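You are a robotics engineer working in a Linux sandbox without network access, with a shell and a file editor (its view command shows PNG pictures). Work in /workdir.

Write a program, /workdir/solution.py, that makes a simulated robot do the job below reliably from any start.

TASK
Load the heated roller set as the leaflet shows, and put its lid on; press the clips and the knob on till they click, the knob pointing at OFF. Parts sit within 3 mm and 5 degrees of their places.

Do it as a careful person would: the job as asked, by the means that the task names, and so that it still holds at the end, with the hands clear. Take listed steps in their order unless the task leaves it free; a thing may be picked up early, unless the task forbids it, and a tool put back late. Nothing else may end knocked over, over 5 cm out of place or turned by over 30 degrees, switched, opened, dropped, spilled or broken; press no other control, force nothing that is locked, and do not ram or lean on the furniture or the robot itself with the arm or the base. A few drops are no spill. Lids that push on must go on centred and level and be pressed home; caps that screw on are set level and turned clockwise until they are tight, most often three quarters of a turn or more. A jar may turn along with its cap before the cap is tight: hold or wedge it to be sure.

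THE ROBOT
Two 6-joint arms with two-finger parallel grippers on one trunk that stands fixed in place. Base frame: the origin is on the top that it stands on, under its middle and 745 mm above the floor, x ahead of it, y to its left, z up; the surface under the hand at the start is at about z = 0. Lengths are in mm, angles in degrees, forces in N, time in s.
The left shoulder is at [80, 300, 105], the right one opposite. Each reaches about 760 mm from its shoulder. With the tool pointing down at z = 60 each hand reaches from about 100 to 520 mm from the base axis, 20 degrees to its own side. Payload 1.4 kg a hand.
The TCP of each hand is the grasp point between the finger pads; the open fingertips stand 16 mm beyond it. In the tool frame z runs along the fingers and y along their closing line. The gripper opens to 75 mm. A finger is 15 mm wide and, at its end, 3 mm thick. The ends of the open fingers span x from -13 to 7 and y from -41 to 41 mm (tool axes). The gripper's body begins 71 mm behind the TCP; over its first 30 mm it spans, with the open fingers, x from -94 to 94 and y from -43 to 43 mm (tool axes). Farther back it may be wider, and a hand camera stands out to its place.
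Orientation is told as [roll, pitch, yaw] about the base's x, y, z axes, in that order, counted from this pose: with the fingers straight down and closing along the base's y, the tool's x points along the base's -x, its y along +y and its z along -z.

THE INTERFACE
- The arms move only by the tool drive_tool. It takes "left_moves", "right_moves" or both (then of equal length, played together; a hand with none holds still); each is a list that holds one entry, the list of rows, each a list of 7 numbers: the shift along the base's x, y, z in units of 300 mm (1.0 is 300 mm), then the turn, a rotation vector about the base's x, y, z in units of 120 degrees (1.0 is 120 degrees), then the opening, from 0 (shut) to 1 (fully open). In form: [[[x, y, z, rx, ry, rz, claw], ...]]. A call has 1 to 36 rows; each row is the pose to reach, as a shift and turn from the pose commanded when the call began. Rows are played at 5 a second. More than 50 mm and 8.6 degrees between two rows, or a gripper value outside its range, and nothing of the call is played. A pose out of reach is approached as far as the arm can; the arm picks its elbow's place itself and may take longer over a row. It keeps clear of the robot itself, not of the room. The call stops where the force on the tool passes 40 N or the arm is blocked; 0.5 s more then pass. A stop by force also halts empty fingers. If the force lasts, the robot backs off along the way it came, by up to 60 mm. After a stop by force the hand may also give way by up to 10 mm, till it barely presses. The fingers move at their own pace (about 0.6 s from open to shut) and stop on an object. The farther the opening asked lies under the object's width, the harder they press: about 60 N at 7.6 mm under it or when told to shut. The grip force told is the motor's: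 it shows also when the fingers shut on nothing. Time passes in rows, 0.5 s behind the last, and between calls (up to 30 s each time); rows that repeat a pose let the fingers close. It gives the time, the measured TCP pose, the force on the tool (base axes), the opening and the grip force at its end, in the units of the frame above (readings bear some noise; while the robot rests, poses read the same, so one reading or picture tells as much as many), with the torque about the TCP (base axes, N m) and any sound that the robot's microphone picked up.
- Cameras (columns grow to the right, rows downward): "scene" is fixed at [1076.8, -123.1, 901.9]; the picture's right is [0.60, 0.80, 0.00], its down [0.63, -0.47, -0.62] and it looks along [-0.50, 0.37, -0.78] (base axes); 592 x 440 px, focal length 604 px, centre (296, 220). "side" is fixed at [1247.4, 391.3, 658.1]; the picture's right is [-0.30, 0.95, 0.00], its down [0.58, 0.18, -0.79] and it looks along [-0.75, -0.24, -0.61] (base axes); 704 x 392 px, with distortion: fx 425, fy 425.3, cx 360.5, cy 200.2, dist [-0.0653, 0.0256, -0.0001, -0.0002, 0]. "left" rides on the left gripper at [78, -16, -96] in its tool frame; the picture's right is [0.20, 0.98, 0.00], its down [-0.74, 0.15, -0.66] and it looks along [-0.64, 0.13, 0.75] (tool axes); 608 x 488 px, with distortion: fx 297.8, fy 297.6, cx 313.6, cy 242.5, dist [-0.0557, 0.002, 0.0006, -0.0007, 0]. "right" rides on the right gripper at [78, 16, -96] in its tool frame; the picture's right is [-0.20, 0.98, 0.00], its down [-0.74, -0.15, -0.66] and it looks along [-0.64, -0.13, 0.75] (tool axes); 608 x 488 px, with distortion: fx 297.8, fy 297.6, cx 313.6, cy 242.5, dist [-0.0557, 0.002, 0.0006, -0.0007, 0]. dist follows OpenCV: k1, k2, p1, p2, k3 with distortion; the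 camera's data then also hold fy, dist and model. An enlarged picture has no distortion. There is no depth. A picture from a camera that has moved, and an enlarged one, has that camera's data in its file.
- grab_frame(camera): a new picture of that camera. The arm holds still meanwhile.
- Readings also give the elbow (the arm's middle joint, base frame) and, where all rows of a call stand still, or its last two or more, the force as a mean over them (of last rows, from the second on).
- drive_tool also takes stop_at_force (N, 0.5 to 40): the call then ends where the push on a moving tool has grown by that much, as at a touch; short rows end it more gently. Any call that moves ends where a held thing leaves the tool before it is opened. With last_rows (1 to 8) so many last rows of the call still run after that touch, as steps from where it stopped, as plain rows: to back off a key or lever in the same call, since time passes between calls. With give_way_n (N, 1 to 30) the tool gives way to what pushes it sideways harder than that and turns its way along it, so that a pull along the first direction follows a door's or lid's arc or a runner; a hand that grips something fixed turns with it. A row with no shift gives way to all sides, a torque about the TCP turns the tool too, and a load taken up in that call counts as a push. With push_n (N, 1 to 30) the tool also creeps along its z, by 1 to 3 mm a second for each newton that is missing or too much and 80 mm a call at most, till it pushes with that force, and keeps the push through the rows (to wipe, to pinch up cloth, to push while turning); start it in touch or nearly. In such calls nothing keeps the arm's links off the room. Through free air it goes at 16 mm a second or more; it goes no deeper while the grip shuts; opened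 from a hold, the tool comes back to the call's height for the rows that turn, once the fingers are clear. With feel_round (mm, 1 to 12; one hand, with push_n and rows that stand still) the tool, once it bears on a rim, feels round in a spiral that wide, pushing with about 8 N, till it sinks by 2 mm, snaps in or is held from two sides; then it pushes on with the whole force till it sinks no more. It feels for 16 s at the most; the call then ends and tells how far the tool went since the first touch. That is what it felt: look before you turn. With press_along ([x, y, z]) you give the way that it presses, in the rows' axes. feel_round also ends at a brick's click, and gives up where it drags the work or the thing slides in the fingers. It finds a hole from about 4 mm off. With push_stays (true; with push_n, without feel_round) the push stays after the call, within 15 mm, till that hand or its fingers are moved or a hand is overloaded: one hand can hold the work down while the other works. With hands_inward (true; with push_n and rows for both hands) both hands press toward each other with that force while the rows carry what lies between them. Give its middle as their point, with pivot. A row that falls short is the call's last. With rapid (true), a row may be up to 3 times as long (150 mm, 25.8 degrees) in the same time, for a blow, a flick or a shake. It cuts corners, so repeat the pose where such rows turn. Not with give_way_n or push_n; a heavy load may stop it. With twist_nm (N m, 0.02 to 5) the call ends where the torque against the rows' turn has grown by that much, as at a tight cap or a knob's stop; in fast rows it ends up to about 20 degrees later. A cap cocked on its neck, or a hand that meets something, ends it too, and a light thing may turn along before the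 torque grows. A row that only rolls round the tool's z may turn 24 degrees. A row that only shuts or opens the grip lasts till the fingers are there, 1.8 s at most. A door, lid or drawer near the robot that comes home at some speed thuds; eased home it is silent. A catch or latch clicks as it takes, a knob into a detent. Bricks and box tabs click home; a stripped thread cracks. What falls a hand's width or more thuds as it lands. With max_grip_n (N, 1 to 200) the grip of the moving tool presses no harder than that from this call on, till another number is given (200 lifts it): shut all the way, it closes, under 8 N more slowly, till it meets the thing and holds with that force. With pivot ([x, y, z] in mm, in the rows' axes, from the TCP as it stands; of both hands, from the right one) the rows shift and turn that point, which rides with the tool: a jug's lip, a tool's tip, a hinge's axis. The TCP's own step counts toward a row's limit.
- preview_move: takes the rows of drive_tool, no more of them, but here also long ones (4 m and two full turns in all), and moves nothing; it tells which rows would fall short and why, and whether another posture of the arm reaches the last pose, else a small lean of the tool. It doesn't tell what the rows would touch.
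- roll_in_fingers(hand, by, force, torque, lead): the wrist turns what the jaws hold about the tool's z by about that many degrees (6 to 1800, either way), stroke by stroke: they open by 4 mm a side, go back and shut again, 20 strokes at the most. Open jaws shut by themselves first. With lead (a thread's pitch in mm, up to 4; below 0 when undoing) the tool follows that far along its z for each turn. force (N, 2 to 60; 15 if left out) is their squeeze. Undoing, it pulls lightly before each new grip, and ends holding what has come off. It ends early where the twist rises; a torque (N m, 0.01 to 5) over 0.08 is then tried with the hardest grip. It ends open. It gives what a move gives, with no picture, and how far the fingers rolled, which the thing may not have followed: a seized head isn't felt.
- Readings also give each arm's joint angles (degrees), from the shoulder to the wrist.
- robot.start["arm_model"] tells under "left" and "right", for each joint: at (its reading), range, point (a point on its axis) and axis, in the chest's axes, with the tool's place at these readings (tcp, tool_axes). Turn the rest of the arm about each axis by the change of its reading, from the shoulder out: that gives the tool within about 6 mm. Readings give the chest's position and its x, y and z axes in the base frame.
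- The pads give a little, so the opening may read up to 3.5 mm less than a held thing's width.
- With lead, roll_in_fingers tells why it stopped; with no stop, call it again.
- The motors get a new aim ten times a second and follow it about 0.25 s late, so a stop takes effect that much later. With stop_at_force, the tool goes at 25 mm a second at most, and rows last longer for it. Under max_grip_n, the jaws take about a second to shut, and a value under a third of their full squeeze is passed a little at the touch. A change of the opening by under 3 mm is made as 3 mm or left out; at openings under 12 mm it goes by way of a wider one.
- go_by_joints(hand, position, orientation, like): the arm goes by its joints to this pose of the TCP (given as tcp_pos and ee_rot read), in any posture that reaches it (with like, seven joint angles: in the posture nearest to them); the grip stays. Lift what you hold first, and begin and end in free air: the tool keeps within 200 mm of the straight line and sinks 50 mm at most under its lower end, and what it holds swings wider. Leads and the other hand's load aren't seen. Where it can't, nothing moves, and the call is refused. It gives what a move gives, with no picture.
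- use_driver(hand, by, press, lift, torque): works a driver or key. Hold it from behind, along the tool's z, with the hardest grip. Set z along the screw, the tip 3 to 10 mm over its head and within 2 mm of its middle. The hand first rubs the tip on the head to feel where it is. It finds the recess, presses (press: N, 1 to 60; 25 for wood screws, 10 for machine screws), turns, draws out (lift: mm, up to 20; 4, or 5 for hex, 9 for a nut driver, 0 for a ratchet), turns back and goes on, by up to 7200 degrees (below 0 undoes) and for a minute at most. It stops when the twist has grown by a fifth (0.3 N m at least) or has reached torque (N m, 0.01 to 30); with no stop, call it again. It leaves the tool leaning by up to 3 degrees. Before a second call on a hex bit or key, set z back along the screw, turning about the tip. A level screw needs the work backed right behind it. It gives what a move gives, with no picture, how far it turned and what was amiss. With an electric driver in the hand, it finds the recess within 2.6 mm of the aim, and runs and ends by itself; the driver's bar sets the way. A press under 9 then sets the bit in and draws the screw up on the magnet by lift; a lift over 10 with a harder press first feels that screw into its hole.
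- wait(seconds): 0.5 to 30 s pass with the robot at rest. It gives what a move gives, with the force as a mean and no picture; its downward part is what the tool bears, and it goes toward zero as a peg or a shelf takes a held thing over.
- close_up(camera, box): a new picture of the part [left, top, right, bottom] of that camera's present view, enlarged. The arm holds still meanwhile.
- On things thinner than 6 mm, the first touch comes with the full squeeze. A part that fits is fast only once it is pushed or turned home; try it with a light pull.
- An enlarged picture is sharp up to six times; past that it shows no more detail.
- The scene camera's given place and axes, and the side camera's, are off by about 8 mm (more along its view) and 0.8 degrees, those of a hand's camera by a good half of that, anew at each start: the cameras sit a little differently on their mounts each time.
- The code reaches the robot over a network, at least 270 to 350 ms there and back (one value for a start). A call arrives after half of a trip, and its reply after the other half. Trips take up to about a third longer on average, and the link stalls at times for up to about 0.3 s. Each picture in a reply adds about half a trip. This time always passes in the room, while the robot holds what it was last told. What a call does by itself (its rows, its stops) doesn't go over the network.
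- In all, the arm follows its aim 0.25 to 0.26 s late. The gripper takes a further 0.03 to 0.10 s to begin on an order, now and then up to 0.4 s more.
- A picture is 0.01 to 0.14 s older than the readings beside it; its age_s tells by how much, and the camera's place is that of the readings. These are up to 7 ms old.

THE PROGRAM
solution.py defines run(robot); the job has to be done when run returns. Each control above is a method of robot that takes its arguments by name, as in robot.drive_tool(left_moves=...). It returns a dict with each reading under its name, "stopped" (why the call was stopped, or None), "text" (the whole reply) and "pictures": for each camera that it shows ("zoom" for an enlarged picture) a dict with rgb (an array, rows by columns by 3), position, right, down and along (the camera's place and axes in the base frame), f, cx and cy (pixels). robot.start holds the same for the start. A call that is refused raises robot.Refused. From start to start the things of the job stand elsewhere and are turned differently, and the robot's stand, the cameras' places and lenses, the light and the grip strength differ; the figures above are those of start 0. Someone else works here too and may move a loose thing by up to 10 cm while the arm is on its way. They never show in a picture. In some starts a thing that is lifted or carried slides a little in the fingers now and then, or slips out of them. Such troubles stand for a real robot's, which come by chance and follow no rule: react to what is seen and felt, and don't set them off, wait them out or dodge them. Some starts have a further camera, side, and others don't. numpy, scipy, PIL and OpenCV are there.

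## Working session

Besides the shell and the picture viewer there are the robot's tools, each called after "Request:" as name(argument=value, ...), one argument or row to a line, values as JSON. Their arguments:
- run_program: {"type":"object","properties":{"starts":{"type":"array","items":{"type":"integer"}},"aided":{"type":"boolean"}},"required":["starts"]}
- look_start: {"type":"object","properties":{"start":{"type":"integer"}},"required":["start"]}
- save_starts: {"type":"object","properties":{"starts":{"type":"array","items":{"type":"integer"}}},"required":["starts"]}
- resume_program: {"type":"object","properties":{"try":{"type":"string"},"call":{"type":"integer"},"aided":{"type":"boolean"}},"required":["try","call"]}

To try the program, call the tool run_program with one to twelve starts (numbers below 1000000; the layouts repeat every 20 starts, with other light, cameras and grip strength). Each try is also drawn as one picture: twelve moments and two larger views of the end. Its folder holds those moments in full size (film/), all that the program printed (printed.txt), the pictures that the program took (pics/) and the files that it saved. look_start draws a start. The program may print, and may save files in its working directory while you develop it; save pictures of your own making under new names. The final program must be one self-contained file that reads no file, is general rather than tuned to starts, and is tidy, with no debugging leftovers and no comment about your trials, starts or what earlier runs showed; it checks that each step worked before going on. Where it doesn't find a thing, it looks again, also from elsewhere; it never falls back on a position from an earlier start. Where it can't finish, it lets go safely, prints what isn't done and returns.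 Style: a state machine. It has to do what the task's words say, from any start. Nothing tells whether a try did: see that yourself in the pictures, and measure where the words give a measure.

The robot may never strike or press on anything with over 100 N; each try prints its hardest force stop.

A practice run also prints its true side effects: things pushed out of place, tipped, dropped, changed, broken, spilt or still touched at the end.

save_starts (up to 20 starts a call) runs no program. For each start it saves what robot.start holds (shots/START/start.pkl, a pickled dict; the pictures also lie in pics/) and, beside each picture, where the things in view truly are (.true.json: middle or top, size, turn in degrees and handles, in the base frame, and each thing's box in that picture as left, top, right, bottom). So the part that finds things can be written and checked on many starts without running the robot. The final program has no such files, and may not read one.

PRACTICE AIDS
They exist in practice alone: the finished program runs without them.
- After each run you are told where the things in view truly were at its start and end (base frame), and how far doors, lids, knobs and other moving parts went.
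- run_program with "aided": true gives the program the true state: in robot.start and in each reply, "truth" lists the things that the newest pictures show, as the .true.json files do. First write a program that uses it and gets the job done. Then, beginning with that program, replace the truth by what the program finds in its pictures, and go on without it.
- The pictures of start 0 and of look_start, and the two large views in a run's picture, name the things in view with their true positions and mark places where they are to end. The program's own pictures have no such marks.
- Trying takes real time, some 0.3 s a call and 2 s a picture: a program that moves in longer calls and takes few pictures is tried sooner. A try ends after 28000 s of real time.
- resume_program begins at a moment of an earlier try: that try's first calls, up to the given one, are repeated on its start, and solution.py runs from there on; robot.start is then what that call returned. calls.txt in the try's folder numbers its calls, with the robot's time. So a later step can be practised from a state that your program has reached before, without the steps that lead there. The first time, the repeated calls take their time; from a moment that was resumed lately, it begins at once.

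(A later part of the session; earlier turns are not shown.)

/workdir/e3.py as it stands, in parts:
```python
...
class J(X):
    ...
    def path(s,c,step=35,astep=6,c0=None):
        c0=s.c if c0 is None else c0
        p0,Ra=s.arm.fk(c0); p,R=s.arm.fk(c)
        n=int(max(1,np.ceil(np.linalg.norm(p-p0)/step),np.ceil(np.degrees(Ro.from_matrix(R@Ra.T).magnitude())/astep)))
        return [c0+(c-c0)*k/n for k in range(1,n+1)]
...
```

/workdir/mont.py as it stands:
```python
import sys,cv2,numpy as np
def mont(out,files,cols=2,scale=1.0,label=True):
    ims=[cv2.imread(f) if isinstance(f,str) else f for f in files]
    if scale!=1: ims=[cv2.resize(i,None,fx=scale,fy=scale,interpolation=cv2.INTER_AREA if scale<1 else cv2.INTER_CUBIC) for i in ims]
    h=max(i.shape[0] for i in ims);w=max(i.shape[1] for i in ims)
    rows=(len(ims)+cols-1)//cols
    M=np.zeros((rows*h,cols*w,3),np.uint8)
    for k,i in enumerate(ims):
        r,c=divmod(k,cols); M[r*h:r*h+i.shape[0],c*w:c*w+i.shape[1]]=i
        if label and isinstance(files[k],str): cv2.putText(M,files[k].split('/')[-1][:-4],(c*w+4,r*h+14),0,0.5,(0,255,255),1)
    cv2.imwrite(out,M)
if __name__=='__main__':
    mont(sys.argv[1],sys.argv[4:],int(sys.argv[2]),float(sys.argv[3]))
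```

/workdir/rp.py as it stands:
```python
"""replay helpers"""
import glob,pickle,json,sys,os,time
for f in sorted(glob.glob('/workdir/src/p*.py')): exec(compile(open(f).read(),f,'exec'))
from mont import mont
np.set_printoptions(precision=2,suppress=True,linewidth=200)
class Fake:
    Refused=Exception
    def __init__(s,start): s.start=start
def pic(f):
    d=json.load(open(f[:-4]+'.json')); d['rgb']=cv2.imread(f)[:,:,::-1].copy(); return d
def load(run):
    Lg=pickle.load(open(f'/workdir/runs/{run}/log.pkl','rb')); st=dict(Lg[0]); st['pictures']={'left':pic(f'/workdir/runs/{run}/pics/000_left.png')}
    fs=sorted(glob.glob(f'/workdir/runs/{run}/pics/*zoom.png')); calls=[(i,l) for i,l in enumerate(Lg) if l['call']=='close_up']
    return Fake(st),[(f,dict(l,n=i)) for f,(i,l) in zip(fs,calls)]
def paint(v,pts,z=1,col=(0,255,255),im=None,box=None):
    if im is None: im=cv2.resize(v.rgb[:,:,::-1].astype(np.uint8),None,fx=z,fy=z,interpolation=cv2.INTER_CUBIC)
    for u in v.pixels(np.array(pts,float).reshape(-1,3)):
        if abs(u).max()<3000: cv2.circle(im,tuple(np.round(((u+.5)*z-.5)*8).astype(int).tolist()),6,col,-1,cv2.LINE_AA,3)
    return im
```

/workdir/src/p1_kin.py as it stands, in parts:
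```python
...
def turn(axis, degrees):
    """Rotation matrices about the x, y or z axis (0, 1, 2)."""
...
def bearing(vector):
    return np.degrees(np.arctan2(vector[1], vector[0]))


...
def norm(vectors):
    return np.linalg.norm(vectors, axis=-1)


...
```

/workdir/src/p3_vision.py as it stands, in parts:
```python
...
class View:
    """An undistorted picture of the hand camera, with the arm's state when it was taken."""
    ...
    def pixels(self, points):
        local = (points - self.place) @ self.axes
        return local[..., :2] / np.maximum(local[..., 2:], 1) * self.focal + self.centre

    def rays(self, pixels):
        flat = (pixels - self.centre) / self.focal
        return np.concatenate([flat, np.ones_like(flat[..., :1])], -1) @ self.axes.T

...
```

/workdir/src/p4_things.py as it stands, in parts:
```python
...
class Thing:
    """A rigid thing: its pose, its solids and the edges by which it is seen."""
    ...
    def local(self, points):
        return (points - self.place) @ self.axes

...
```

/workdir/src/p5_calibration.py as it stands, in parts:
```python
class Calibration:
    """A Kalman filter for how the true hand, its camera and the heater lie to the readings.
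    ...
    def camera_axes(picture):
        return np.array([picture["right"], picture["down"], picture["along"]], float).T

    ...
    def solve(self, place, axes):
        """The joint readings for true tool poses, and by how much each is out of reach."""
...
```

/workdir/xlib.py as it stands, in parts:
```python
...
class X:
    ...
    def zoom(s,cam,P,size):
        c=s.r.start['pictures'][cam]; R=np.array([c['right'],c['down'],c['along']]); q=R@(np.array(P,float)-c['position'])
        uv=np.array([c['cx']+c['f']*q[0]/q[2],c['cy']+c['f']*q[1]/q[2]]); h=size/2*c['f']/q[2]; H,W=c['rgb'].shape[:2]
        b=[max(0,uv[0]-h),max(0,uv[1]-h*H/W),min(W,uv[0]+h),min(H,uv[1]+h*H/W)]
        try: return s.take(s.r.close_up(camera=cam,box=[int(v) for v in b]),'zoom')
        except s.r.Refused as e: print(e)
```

View /workdir/start0/pics/000_scene.png

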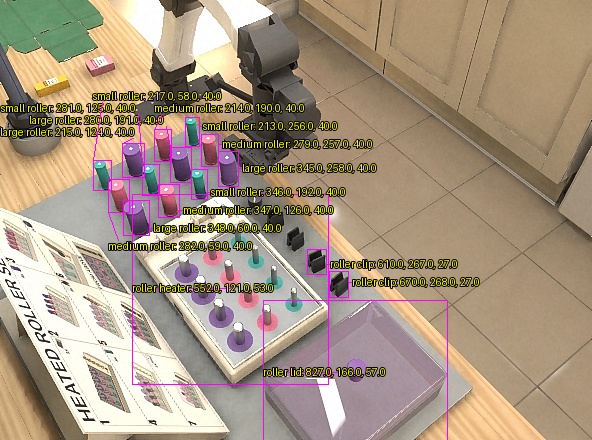

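```bash
cd /workdir && python3 t1.py > /tmp/t1.out 2>&1; tail -8 /tmp/t1.out; P=runs/014_start14/pics; python3 mont.py v/a.png 2 1.0 $P/007_zoom.png $P/010_zoom.png $P/014_zoom.png $P/018_zoom.png; python3 -c "
import cv2,glob
for f in sorted(glob.glob('$P/*zoom.png')): print(f[-12:-9],cv2.imread(f).shape, end='; ')"; cat shots/15/pics/*scene.true.json | head -c 2500
```

```text
040 False (0, 0, np.float64(0.0)) [ 0.    0.01  0.1   1.02 -0.23  3.24] [-6.65 -1.04  2.21  0.03 -0.56 -0.12] [  0.13  -0.81  -4.03 544.2  138.7    0.1 ] 0.00
042 True (265, np.float64(0.98), np.float64(1.1)) [ 0.    0.03  0.17  0.94 -0.23  3.21] [-6.59 -0.95  2.34  0.04 -0.56 -0.12] [  0.13  -0.83  -3.48 544.05 138.77   0.04] 0.02
045 True (109, np.float64(0.92), np.float64(7.7)) [ 0.    0.05  0.06  1.09 -0.21  3.09] [-6.61 -0.83  2.2   0.1  -0.57 -0.09] [  0.1   -0.86  -4.12 543.59 138.62  -0.15] 0.02
048 False (0, 0, np.float64(0.0)) [ 0.    0.05  0.06  1.09 -0.21  3.09] [-6.61 -0.83  2.2   0.1  -0.57 -0.09] [  0.1   -0.86  -4.12 543.59 138.62  -0.15] 0.00
049 False (0, 0, np.float64(0.0)) [ 0.    0.05  0.06  1.09 -0.21  3.09] [-6.61 -0.83  2.2   0.1  -0.57 -0.09] [  0.1   -0.86  -4.12 543.59 138.62  -0.15] 0.00
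051 True (198, np.float64(0.96), np.float64(1.5)) [ 0.    0.1   0.09  1.02 -0.19  3.1 ] [-6.61 -0.85  2.4   0.09 -0.57 -0.09] [  0.08  -0.86  -3.52 543.74 138.5   -0.13] 0.02
[0.02 0.04 0.03 0.21 0.32 0.15 0.17 0.03 0.   0.14 0.17 0.18] 
sd [0.1  0.29 0.31 0.24 0.08 0.39 0.03 0.01 0.02 0.05 0.12 0.05 0.05 0.06 0.06 0.04 0.05 0.05 0.4  0.82 0.68 0.06 0.06 0.38 0.33 0.32 0.28 0.06 0.06 0.06 0.09 0.18 1.34 1.02 0.99 0.15]
003 (486, 608, 3); 006 (486, 608, 3); 007 (486, 608, 3); 009 (486, 608, 3); 010 (486, 608, 3); 013 (486, 608, 3); 014 (486, 608, 3); 017 (486, 608, 3); 018 (486, 608, 3); 020 (486, 608, 3); 021 (486, 608, 3); 024 (486, 608, 3); 025 (486, 608, 3); 028 (486, 608, 3); 029 (486, 608, 3); 031 (486, 608, 3); 032 (486, 608, 3); 035 (486, 608, 3); 036 (486, 608, 3); 039 (486, 608, 3); 040 (486, 608, 3); 042 (486, 608, 3); 045 (486, 608, 3); 048 (486, 608, 3); 049 (486, 608, 3); 051 (486, 608, 3); {"time_s": 0.0, "things": [{"name": "roller heater", "centre": [550.0, 142.0, 53.0], "size": [310.0, 190.0, 87.0], "yaw": 180.0, "tilt": 0, "foot_top_z": [9.0, 96.0], "box": [254, 203, 396, 332]}, {"name": "large roller", "centre": [345.0, 282.0, 40.0], "size": [33.0, 33.0, 62.0], "yaw": -180.0, "tilt": 0, "foot_top_z": [9.0, 71.0], "box": [214, 277, 232, 307]}, {"name": "large roller", "centre": [279.0, 216.0, 40.0], "size": [33.0, 33.0, 62.0], "yaw": 180.0, "tilt": 0, "foot_top_z": [9.0, 71.0], "box": [218, 312, 237, 343]}, {"name": "large roller", "centre": [213.0, 150.0, 40.0], "size": [33.0, 33.0, 62.0], "yaw": 180.0, "tilt": 0, "foot_top_z": [9.0, 71.0], "box": [222, 350, 242, 382]}, {"name": "roller lid", "centre": [825.0, 182.0, 57.0], "size": [214.0, 162.0, 96.0], "yaw": -90.0, "tilt": 0, "foot_top_z": [9.0, 105.0], "box": [320, 146, 424, 230]}, {"name": "large roller",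 "centre": [345.0, 84.0, 40.0], "size": [33.0, 33.0, 62.0], "yaw": 180.0, "tilt": 0, "foot_top_z": [9.0, 71.0], "box": [289, 319, 306, 350]}, {"name": "medium roller", "centre": [279.0, 282.0, 40.0], "size": [27.0, 27.0, 62.0], "yaw": -180.0, "tilt": 0, "foot_top_z": [9.0, 71.0], "box": [195, 299, 211, 327]}, {"name": "medium roller", "centre": [213.0, 216.0, 40.0], "size": [27.0, 27.0, 62.0], "yaw": 180.0, "tilt": 0, "foot_top_z": [9.0, 71.0], "box": [198, 335, 215, 364]}, {"name": "medium roller", "centre": [345.0, 150.0, 40.0], "size": [27.0, 27.0, 62.0], "yaw": 180.0, "tilt": 0, "foot_top_z": [9.0, 71.0], "box": [265, 306, 279, 334]}, {"name": "medium roller", "centre": [279.0, 84.0, 40.0], "size": [27.0, 27.0, 62.0], "yaw": 180.0, "tilt": 0, "foot_top_z": [9.0, 71.0], "box": [272, 344, 287, 373]}, {"name": "small roller", "centre": [213.0, 282.0, 40.0], "size": [21.0, 21.0, 62.0], "yaw": -180.0, "tilt": 0, "foot_top_z": [9.0, 71.0], "box": [175, 321, 190, 347]}, {"name": "small roller", "centre": [345.0, 216.0, 40.0], "size": [21.0, 21.0, 62.0], "yaw": 180.0, "tilt": 0, "foot_top_z": [9.0, 71.0], "box": [241, 293, 253, 319]}, {"name": "small roller", "centre": [279.0, 150.0, 40.0], "size": [21.0, 21.0, 62.0], "yaw": 180.0, "tilt": 0, "foot_top_z": [9.0, 71.0], "box": [246, 329, 259, 355]}, {"name": "small roller", "centre": [213.0, 84.0, 40.0], "size": [21.0, 21.0, 62.0], "yaw": 180.0, "tilt": 0, "foot_top_z": [9.0, 71.0], "box": [253, 369, 266, 396]}, {"name": "roller clip", "centre": [670.0, 287.0, 27.0], "size": [21.0, 24.0, 36.0], "yaw": -175.0, "tilt": 0, "foot_top_z": [9.
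```

View /workdir/v/a.png

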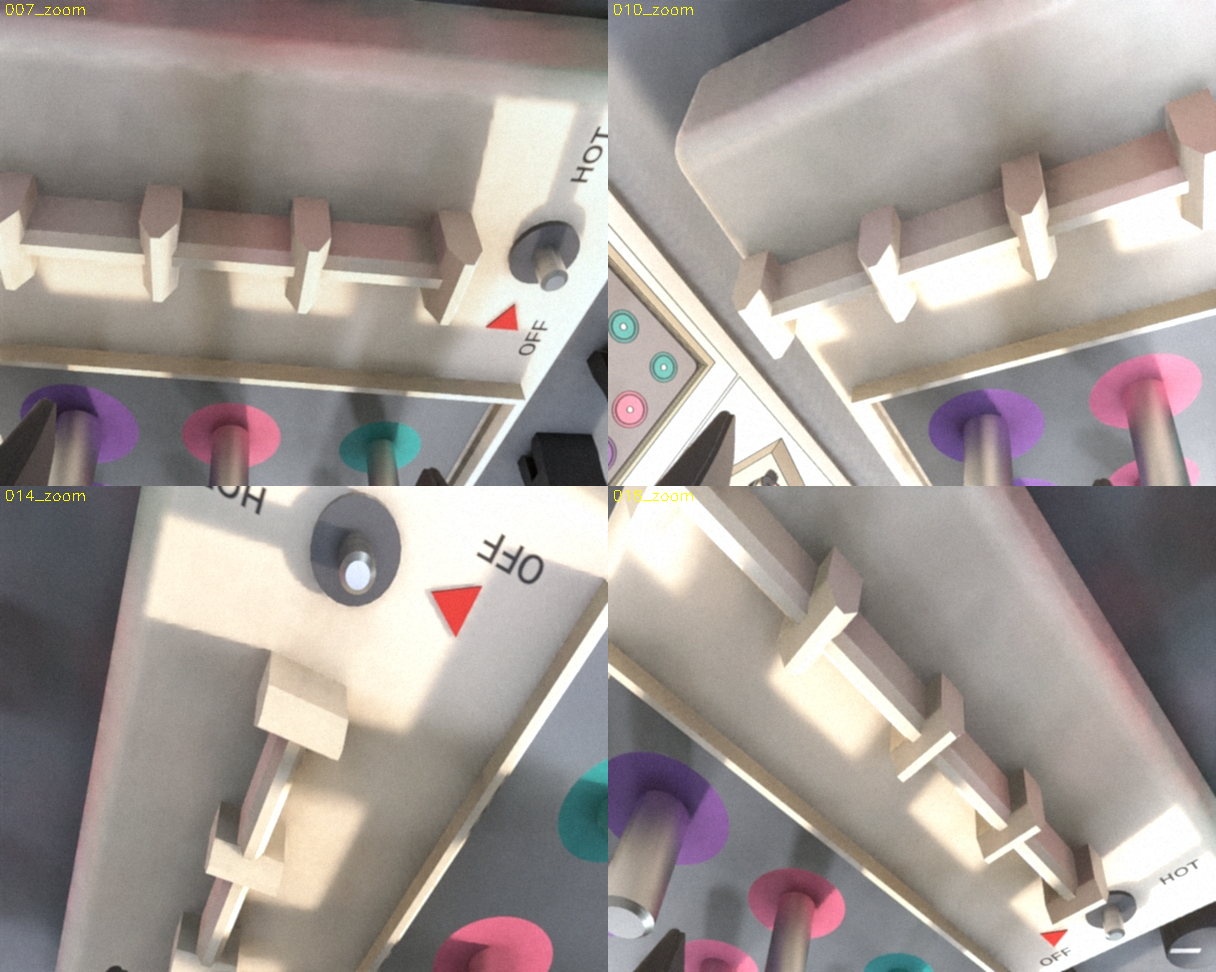

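```bash
cd /workdir && cat > ms.py <<'EOF'
from rp import *
def loadV(run):
    out={}
    for d in pickle.load(open(f'/tmp/V_{run}.pkl','rb')):
        v=View.__new__(View); v.__dict__=d; out[int(v.f[-12:-9])]=v
    return out
def tri(V,obs):
    A=np.zeros((3,3));b=np.zeros(3)
    for k,u in obs.items():
        v=V[k]; r=v.rays(np.array(u,float)); r/=norm(r); P=np.eye(3)-np.outer(r,r); A+=P; b+=P@v.place
    p=np.linalg.solve(A,b); return p,[float(np.round(norm(V[k].pixels(p)-u),1)) for k,u in obs.items()]
def on(v,u,axis,val):
    r=v.rays(np.array(u,float)); return v.place+r*(val-v.place[axis])/r[axis]
def wire(v,lines,z=1,gain=1,crop=None,col=(0,255,255),im=None):
    if im is None: im=cv2.resize(np.clip(255*(v.rgb[:,:,::-1]/255)**(1/gain),0,255).astype(np.uint8),None,fx=z,fy=z,interpolation=cv2.INTER_CUBIC)
    for l in lines:
        l=np.array(l,float)
        if ((l-v.place)@v.axes[:,2]).min()<5: continue
        u=(v.pixels(l)+.5)*z-.5
        if abs(u).max()<5000: cv2.polylines(im,[np.round(u*8).astype(np.int32)],False,col,1,cv2.LINE_AA,3)
    if crop is not None: im=im[int(crop[1]*z):int(crop[3]*z),int(crop[0]*z):int(crop[2]*z)]
    return im
def prism(profile,axis,lo,hi):
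    P=np.array(profile,float); a=np.insert(P,axis,lo,1); b=np.insert(P,axis,hi,1)
    return [np.vstack([a,a[:1]]),np.vstack([b,b[:1]])]+[[p,q] for p,q in zip(a,b)]
def ring(c,r,n=40): t=np.linspace(0,2*np.pi,n); return np.array(c)+r*np.c_[np.cos(t),np.sin(t),0*t]
def around(v,p,half,z,lines=[],gain=1):
    u=v.pixels(np.array(p,float)); h=half*v.focal/((np.array(p)-v.place)@v.axes[:,2]); s=z/(2*h)
    w=View.__new__(View); w.__dict__=dict(v.__dict__); w.focal=v.focal*s; w.centre=(v.centre-u)*s+z/2
    w.rgb=cv2.warpAffine(v.rgb,np.array([[s,0,z/2-u[0]*s],[0,s,z/2-u[1]*s]]),(z,z),flags=cv2.INTER_CUBIC).clip(0,255); return w
EOF
cat > /tmp/m1.py <<'EOF'
import sys; sys.path.insert(0,'/workdir')
from ms import *
V=loadV('014_start14')
for k in (7,10,14,18,21): print(k,V[k].place,V[k].ok,V[k].focal)
for u in [(440,211),(472,210),(146,184),(182,186),(294,197),(329,198)]: print(u,on(V[7],u,2,51))
for u in [(272,164),(348,203)]: print(u,on(V[14],u,2,51))
print(tri(V,{7:(554,280),14:(357,88)}))
print(tri(V,{7:(438,248),10:(1172-608,147)}))
print(tri(V,{7:(471,261),14:(254,238)}))
print(tri(V,{7:(447,324),14:(338,272)}))
EOF
python3 /tmp/m1.py
```

```text
7 [-204.33   -5.13  193.65] True 623.3
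10 [-201.53  -13.74  188.95] True 610.5
14 [-139.81  106.76  203.57] True 701.4
18 [-173.56  -82.6   201.11] True 601.6
21 [-217.07   52.76  205.8 ] False 1106.2
(440, 211) [-125.74   43.68   51.  ]
(472, 210) [-126.65   50.97   51.  ]
(146, 184) [-125.9   -25.29   51.  ]
(182, 186) [-126.18  -16.98   51.  ]
(294, 197) [-125.96    9.08   51.  ]
(329, 198) [-126.46   17.2    51.  ]
(272, 164) [-126.05   51.1    51.  ]
(348, 203) [-109.39   50.59   51.  ]
(array([-118.08,   71.93,   62.73]), [0.3, 0.4])
(array([-235.21,  -23.21,  243.67]), [18480.7, 24302.6])
(array([-127.08,   46.48,   72.56]), [1.7, 2.0])
(array([-110.64,   47.1 ,   72.88]), [1.7, 2.2])
```

```bash
cd /workdir && cat > /tmp/m1.py <<'EOF'
import sys; sys.path.insert(0,'/workdir')
from ms import *
V=loadV('014_start14')
L=[]
for y in (-89,-55,-21,13,47): L+=prism([(y-4,51),(y+4,51),(y+4,65),(y+1,73),(y-1,73),(y-4,65)],0,-126,-110)
L+=prism([(-120.5,51),(-115.5,51),(-115.5,63),(-117,66),(-119,66),(-120.5,63)],1,-89,47)
L+=[ring((-118,72,51.4),8.3),ring((-118,72,63),2.2),ring((-118,72,61.5),3)]
mont('v/a.png',[wire(around(V[k],p,32,500),L) for k,p in ((7,(-118,25,60)),(10,(-118,-72,60)),(14,(-118,35,60)),(18,(-118,-38,60)),(21,(-118,60,60)),(13,(-118,-10,60)))],3)
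EOF
python3 /tmp/m1.py
```

```text
(no output)
```

View /workdir/v/a.png

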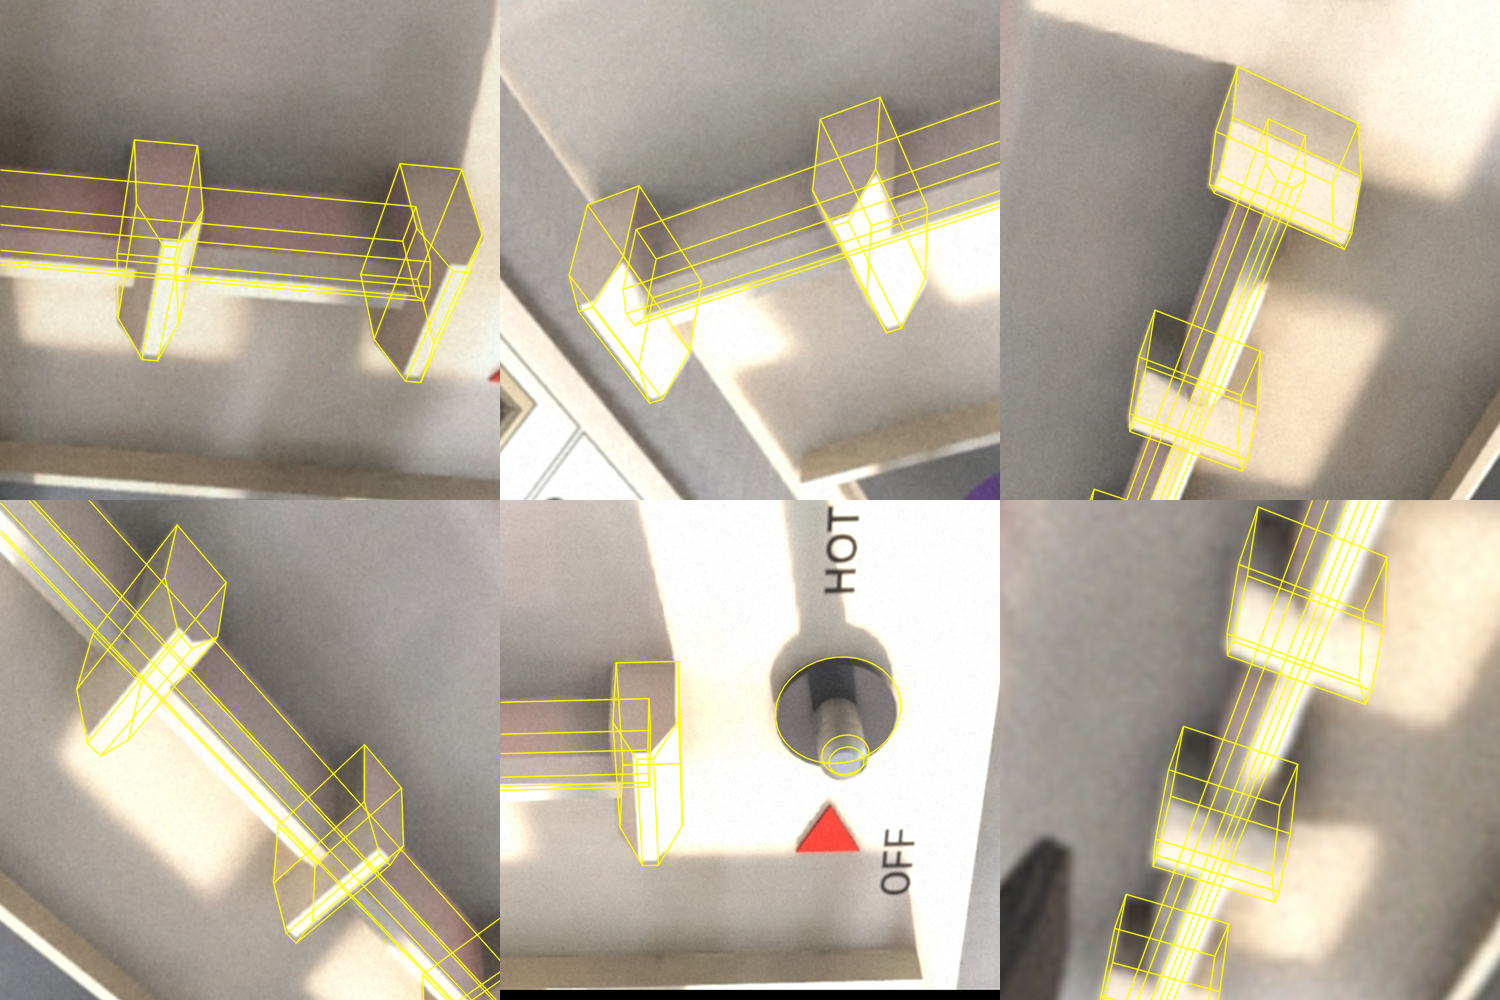

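```bash
cd /workdir && cat > /tmp/m1.py <<'EOF'
import sys; sys.path.insert(0,'/workdir')
from ms import *
V=loadV('014_start19')
print([(k,v.ok) for k,v in V.items()])
mont('v/a.png',[wire(V[k],[],gain=1.8) for k in (25,29,32,40)],2)
import json
for t in json.load(open('shots/19/pics/000_scene.true.json'))['things']:
    if 'clip' in t['name'] or 'knob' in t['name']: print(t)
EOF
python3 /tmp/m1.py; ls shots/19/pics
```

```text
[(3, True), (6, True), (7, True), (9, True), (10, True), (13, True), (14, True), (17, True), (18, True), (20, True), (21, False), (24, True), (25, False), (28, True), (29, False), (31, True), (32, False), (35, True), (36, False), (39, True), (40, False), (42, True), (45, True), (48, False), (49, False), (51, True)]
{'name': 'roller clip', 'centre': [670.0, 287.0, 27.0], 'size': [21.0, 24.0, 36.0], 'yaw': -175.0, 'tilt': 0, 'foot_top_z': [9.0, 45.0], 'box': [325, 277, 343, 305]}
{'name': 'roller clip', 'centre': [610.0, 287.0, 27.0], 'size': [21.0, 24.0, 36.0], 'yaw': 172.0, 'tilt': 0, 'foot_top_z': [9.0, 45.0], 'box': [303, 259, 321, 285]}
000_left.json
000_left.png
000_left.true.json
000_right.json
000_right.png
000_right.true.json
000_scene.json
000_scene.png
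000_scene.true.json
000_side.json
000_side.png
000_side.true.json
```

View /workdir/v/a.png

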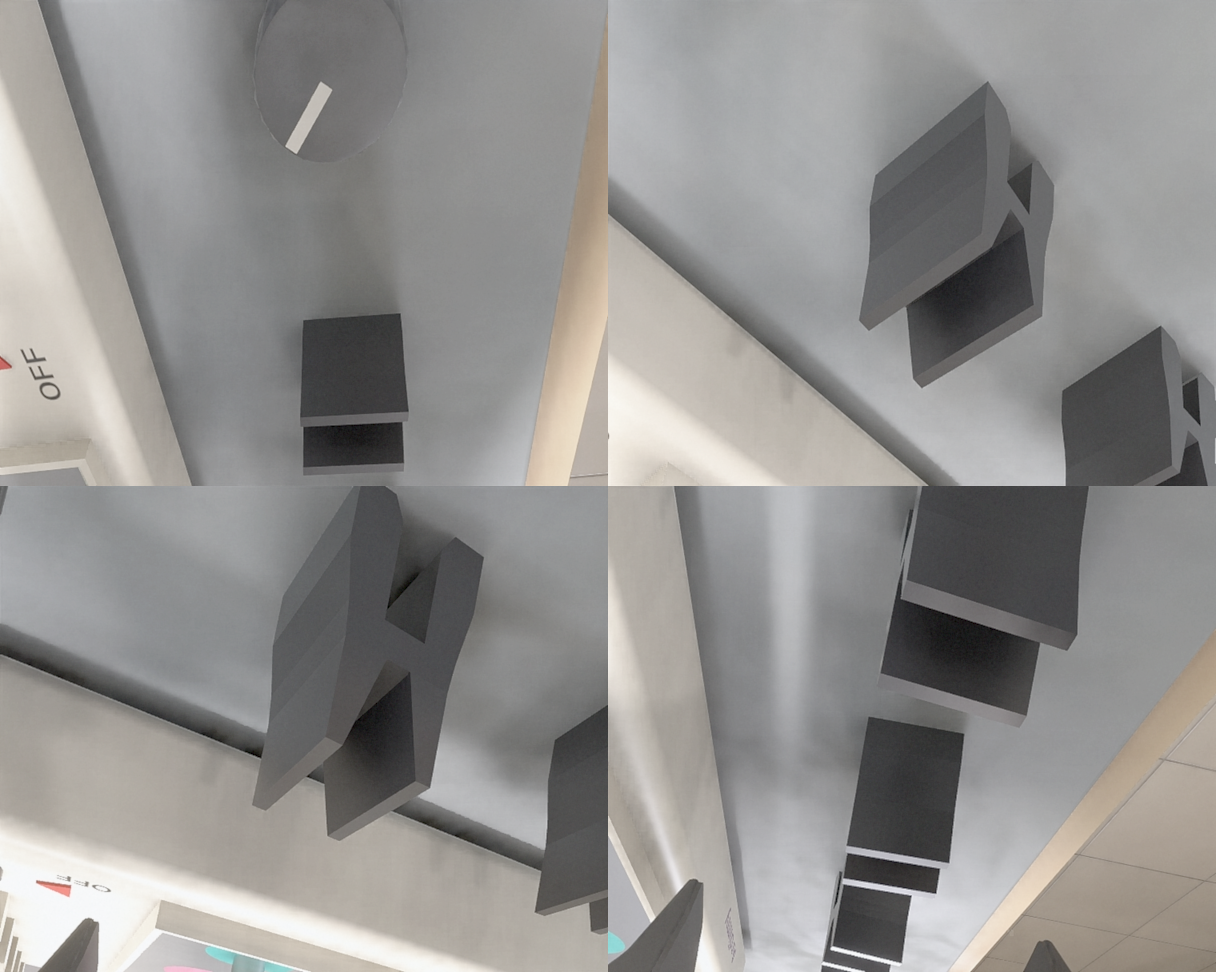

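```bash
cd /workdir && cat > /tmp/m1.py <<'EOF'
import sys; sys.path.insert(0,'/workdir')
from ms import *
V=loadV('014_start19')
def o(a,b): return {29:(a[0]-608,a[1]),32:(b[0],b[1]-486)}
P=[]
for a,b in [((860,319),(253,805)),((869,330),(265,809)),((914,378),(328,834)),((921,387),(339,840)),((1034,305),(416,781)),((1042,317),(430,788))]:
    p,e=tri(V,o(a,b)); print(p,e, on(V[32],(b[0],b[1]-486),2,45), on(V[29],(a[0]-608,a[1]),2,45))
v=V[32]
c=[on(v,(u[0],u[1]-486),2,45) for u in [(253,805),(339,840),(430,788),(329,737)]]; c=np.array(c); mid=c.mean(0); ay=(c[2]+c[3]-c[0]-c[1]); print(norm(ay)/2,norm(c[1]-c[0]),norm(c[2]-c[3]),mid,bearing(ay)-90)
T=Thing(mid*[1,1,0]+[0,0,9],turn(2,bearing(ay)-90))
for u in [(329,737),(344,640),(352,537),(361,487),(397,494),(403,525),(386,620),(426,644),(438,565),(455,538),(484,557),(476,612),(456,660),(446,695),(430,788),(416,781),(411,672),(387,660),(341,744)]:
    e=T.local(v.place); r=v.rays(np.array((u[0],u[1]-486.)))@T.axes; print(u,e+r*(12-e[1])/r[1])
mont('v/a.png',[wire(around(V[k],p,h,600),[],gain=2) for k,p,h in ((32,mid-[0,-8,20],26),(36,(-125,143,18),22))],2)
EOF
python3 /tmp/m1.py
```

```text
[-69.26 134.36  45.05] [1.0, 0.9] [-69.07 134.13  45.  ] [-69.4  134.36  45.  ]
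[-66.9  133.95  44.84] [0.1, 0.2] [-67.01 134.28  45.  ] [-66.96 134.04  45.  ]
[-54.81 133.14  44.71] [0.2, 0.3] [-55.1  133.75  45.  ] [-54.93 133.32  45.  ]
[-52.57 132.9   44.89] [0.4, 0.2] [-52.61 133.09  45.  ] [-52.7  132.98  45.  ]
[-53.34 157.11  45.25] [0.1, 0.0] [-53.12 156.73  45.  ] [-53.2  156.99  45.  ]
[-50.8  156.81  45.2 ] [0.2, 0.3] [-50.67 156.52  45.  ] [-50.63 156.72  45.  ]
23.722584512199337 16.498942386918618 16.537157866840708 [-59.87 145.43  45.  ] -4.6752186123802915
(329, 737) [-8.31 12.   36.06]
(344, 640) [-8.86 12.   23.21]
(352, 537) [-10.54  12.     9.96]
(361, 487) [-10.67  12.     3.03]
(397, 494) [-5.41 12.    0.62]
(403, 525) [-3.66 12.    4.01]
(386, 620) [-3.48 12.   17.55]
(426, 644) [ 3.26 12.   17.43]
(438, 565) [ 2.84 12.    5.99]
(455, 538) [ 4.75 12.    0.78]
(484, 557) [10.16 12.    0.45]
(476, 612) [10.48 12.    8.76]
(456, 660) [ 8.58 12.   17.06]
(446, 695) [ 7.98 12.   22.57]
(430, 788) [ 8.13 12.   36.14]
(416, 781) [ 5.68 12.   36.13]
(411, 672) [ 1.74 12.   22.27]
(387, 660) [-2.21 12.   22.55]
(341, 744) [-6.47 12.   36.18]
```

View /workdir/v/a.png

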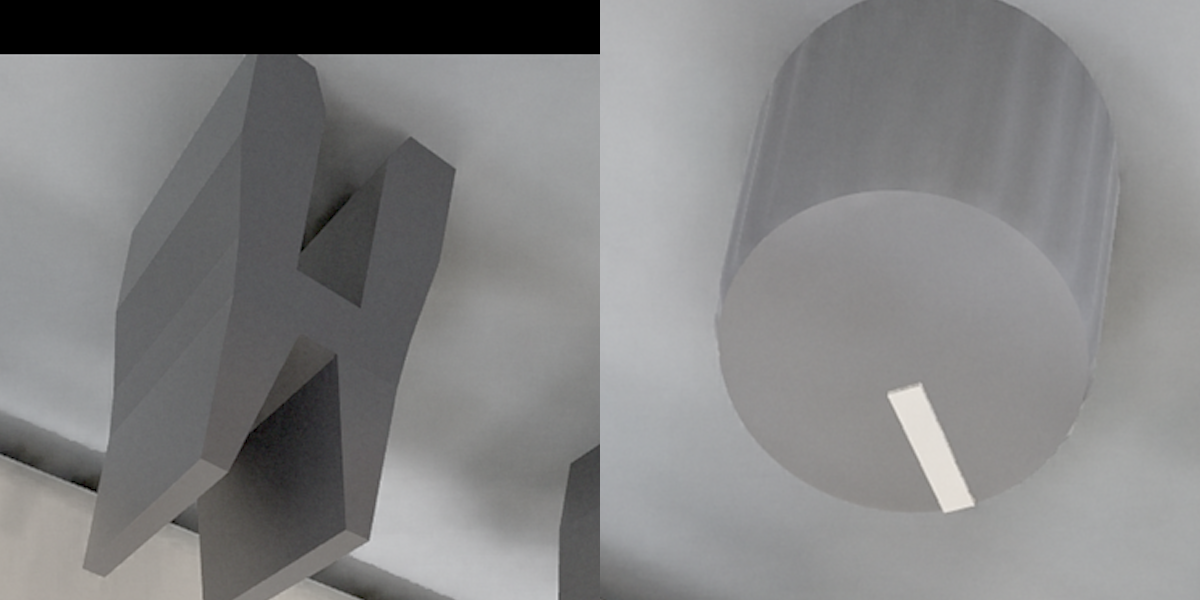

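```bash
cd /workdir && ls runs/009_start15/pics | grep png | tr '\n' ' '; P=runs/009_start15/pics; python3 mont.py v/a.png 2 1.0 $P/004_zoom.png $P/008_zoom.png $P/014_zoom.png $P/017_zoom.png; sed -n 1,30p runs/009_start15/calls.txt | cut -c1-160
```

```text
000_left.png 000_right.png 000_scene.png 000_side.png 004_zoom.png 007_zoom.png 009_zoom.png 011_zoom.png 014_zoom.png 017_zoom.png 021_left.png 024_zoom.png 027_side.png 028_zoom.png 045_left.png 047_left.png 051_side.png 053_side.png 056_side.png 1 1.1 s go_by_joints
2 3.3 s drive_tool
3 4.4 s drive_tool
4 4.7 s close_up
5 6.0 s drive_tool
6 6.3 s close_up
7 7.7 s drive_tool
8 8.0 s close_up
9 9.3 s drive_tool
10 9.6 s close_up
11 13.4 s drive_tool
12 13.7 s close_up
13 18.6 s drive_tool
14 18.9 s close_up
15 22.9 s drive_tool
16 24.7 s drive_tool
17 25.0 s grab_frame
18 27.0 s drive_tool
19 28.8 s drive_tool
20 29.1 s close_up
21 31.5 s drive_tool
22 31.8 s grab_frame
23 32.2 s close_up
24 34.4 s drive_tool
25 37.2 s drive_tool
26 39.7 s drive_tool
27 42.2 s drive_tool
28 44.0 s drive_tool
29 45.8 s drive_tool
30 47.6 s drive_tool[ WARN:0@0.028] global loadsave.cpp:275 findDecoder imread_('runs/009_start15/pics/008_zoom.png'): can't open/read file: check file path/integrity
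Traceback (most recent call last):
  File "/workdir/mont.py", line 13, in <module>
    mont(sys.argv[1],sys.argv[4:],int(sys.argv[2]),float(sys.argv[3]))
    ~~~~^^^^^^^^^^^^^^^^^^^^^^^^^^^^^^^^^^^^^^^^^^^^^^^^^^^^^^^^^^^^^^
  File "/workdir/mont.py", line 5, in mont
    h=max(i.shape[0] for i in ims);w=max(i.shape[1] for i in ims)
  File "/workdir/mont.py", line 5, in <genexpr>
    h=max(i.shape[0] for i in ims);w=max(i.shape[1] for i in ims)
          ^^^^^^^
AttributeError: 'NoneType' object has no attribute 'shape'
```

View /workdir/v/a.png

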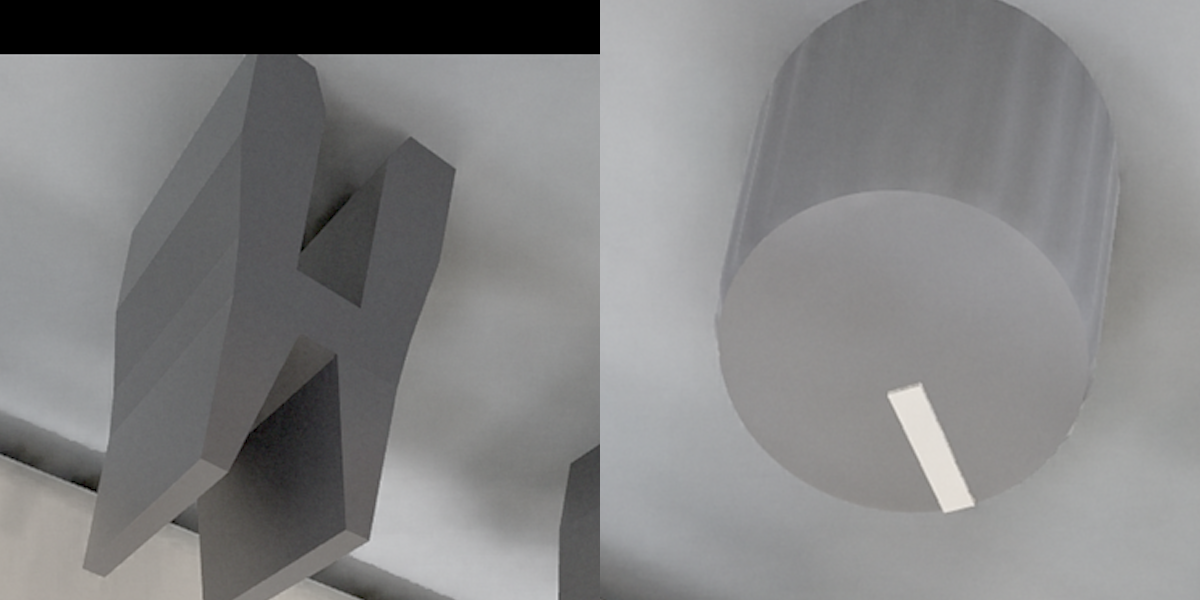

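```bash
cd /workdir && P=runs/009_start15/pics; python3 mont.py v/a.png 2 1.0 $P/004_zoom.png $P/009_zoom.png $P/014_zoom.png $P/017_zoom.png; cat $P/014_zoom.json; cat $P/017_zoom.json
```

```text
{"position": [1261.8, 595.4, 384.1], "right": [-0.4766, 0.8791, 0.0], "down": [0.2401, 0.1302, -0.962], "along": [-0.8457, -0.4585, -0.2731], "f": 1524.8, "cx": 81.1, "cy": 368.7, "age_s": 0.059}{"position": [1261.8, 595.4, 384.1], "right": [-0.4766, 0.8791, 0.0], "down": [0.2401, 0.1302, -0.962], "along": [-0.8457, -0.4585, -0.2731], "f": 1540.7, "cx": 116.0, "cy": 371.8, "age_s": 0.102}
```

View /workdir/v/a.png

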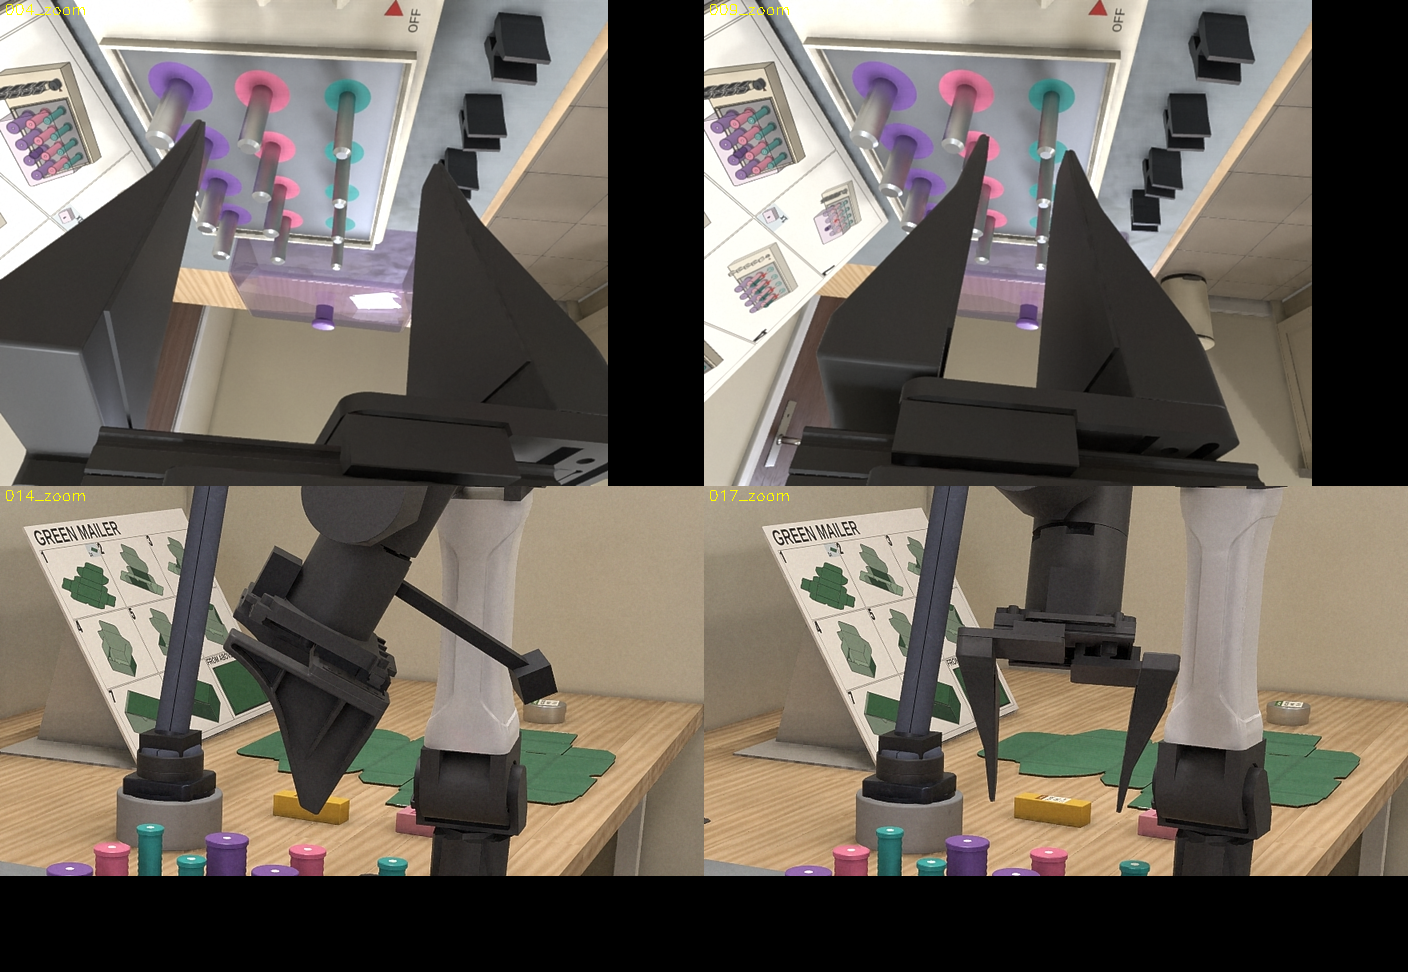

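```bash
cd /workdir && cat > /tmp/m2.py <<'EOF'
import sys; sys.path.insert(0,'/workdir')
from ms import *
Lg=pickle.load(open('runs/009_start15/log.pkl','rb'))
print(type(Lg), len(Lg)); 
for i in (3,5,7,9,11,13): print(i,{k:v for k,v in Lg[i].items() if k in('left_tcp_pos','left_ee_rot','left_gripper_width')})
ims=[]
for f,i in (('014',11),('017',13)):
    p=pic(f'runs/009_start15/pics/{f}_zoom.png'); v=View(p,0,0,0); v.place=np.array(p['position']); v.axes=Calibration.camera_axes(p)
    R=Rotation.from_euler('xyz',Lg[i]['left_ee_rot'],degrees=True).as_matrix()@turn(1,180); t=np.array(Lg[i]['left_tcp_pos'])
    v.place=(v.place-t)@R; v.axes=R.T@v.axes; print(v.place, v.axes[:,2])
    L=[]
    if f=='014':
        y=37.5*np.sign(v.place[1])
        for x in range(-100,101,20): L.append([(x,y,-180),(x,y,20)])
        for z in range(-180,21,20): L.append([(-100,y,z),(100,y,z)])
    else:
        for x in range(-80,81,20): L.append([(0,x,-180),(0,x,20)])
        for z in range(-180,21,20): L.append([(0,-80,z),(0,80,z)])
    w=around(v,(-10,0,-70),115,750); im=wire(w,L,gain=1.8,col=(0,160,160)); im=paint(w,[(0,37.5,0),(0,-37.5,0)],1,(0,0,255),im); ims.append(im)
mont('v/a.png',ims,2)
EOF
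python3 /tmp/m2.py
```

```text
<class 'list'> 48
3 {'left_tcp_pos': [439.4, 188.6, 169.8], 'left_ee_rot': [-0.2, -20.2, -15.0], 'left_gripper_width': 75.0}
5 {'left_tcp_pos': [439.4, 188.4, 169.9], 'left_ee_rot': [-0.1, -20.2, -15.0], 'left_gripper_width': 50.0}
7 {'left_tcp_pos': [439.5, 188.6, 170.0], 'left_ee_rot': [-0.1, -20.2, -15.0], 'left_gripper_width': 25.0}
9 {'left_tcp_pos': [439.5, 188.3, 170.1], 'left_ee_rot': [-0.1, -20.2, -15.0], 'left_gripper_width': 0.0}
11 {'left_tcp_pos': [377.6, 281.1, 170.5], 'left_ee_rot': [-0.2, -25.0, -72.2], 'left_gripper_width': 75.0}
13 {'left_tcp_pos': [380.6, 279.0, 169.8], 'left_ee_rot': [-0.1, -24.7, 16.5], 'left_gripper_width': 75.0}
[ -64.03  937.23 -209.1 ] [-0.05 -0.94  0.33]
[-938.8    53.44  195.83] [ 0.97 -0.2  -0.14]
```

View /workdir/v/a.png

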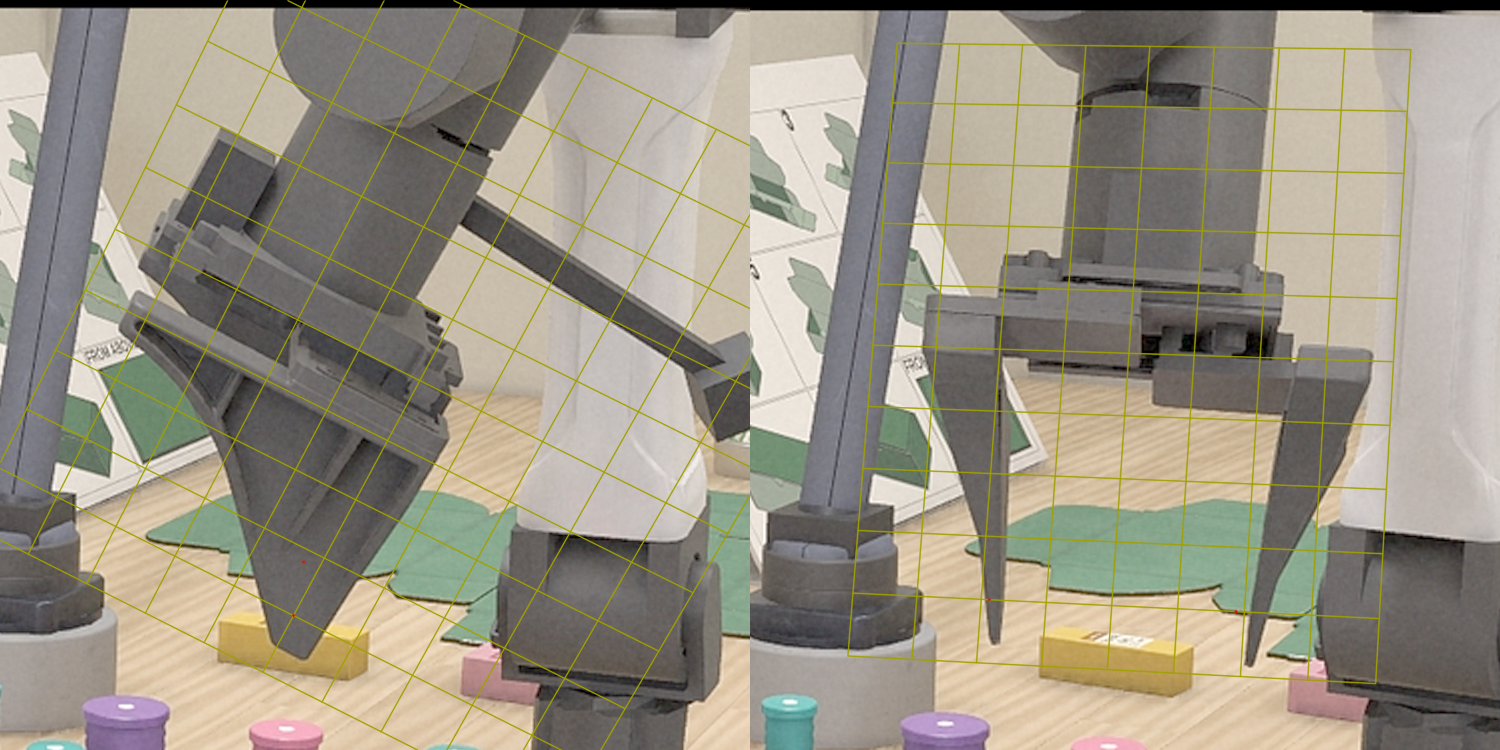

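```bash
cd /workdir
cat > /tmp/m1.py <<'EOF'
import sys; sys.path.insert(0,'/workdir')
from ms import *
V=loadV('014_start19'); W=loadV('014_start14')
for k in (25,36,24,35):
    print(k,V[k].place)
print(tri(V,{25:(326,86),36:V[36].pixels(np.array((-125,143,18.)))+ (np.array((905-600,388))-300)/ (600/(2*22*V[36].focal/((np.array((-125,143,18.))-V[36].place)@V[36].axes[:,2])))}))
mont('v/a.png',[wire(v,[],gain=1.2) for v in (V[48],V[49],W[51],V[17])],2)
EOF
python3 /tmp/m1.py
```

```text
25 [-171.73  149.65  181.67]
36 [-151.39  221.16  111.04]
24 [-172.23  149.23  181.65]
35 [-151.51  221.55  111.12]
(array([-124.07,  144.88,   27.27]), [0.4, 0.6])
```

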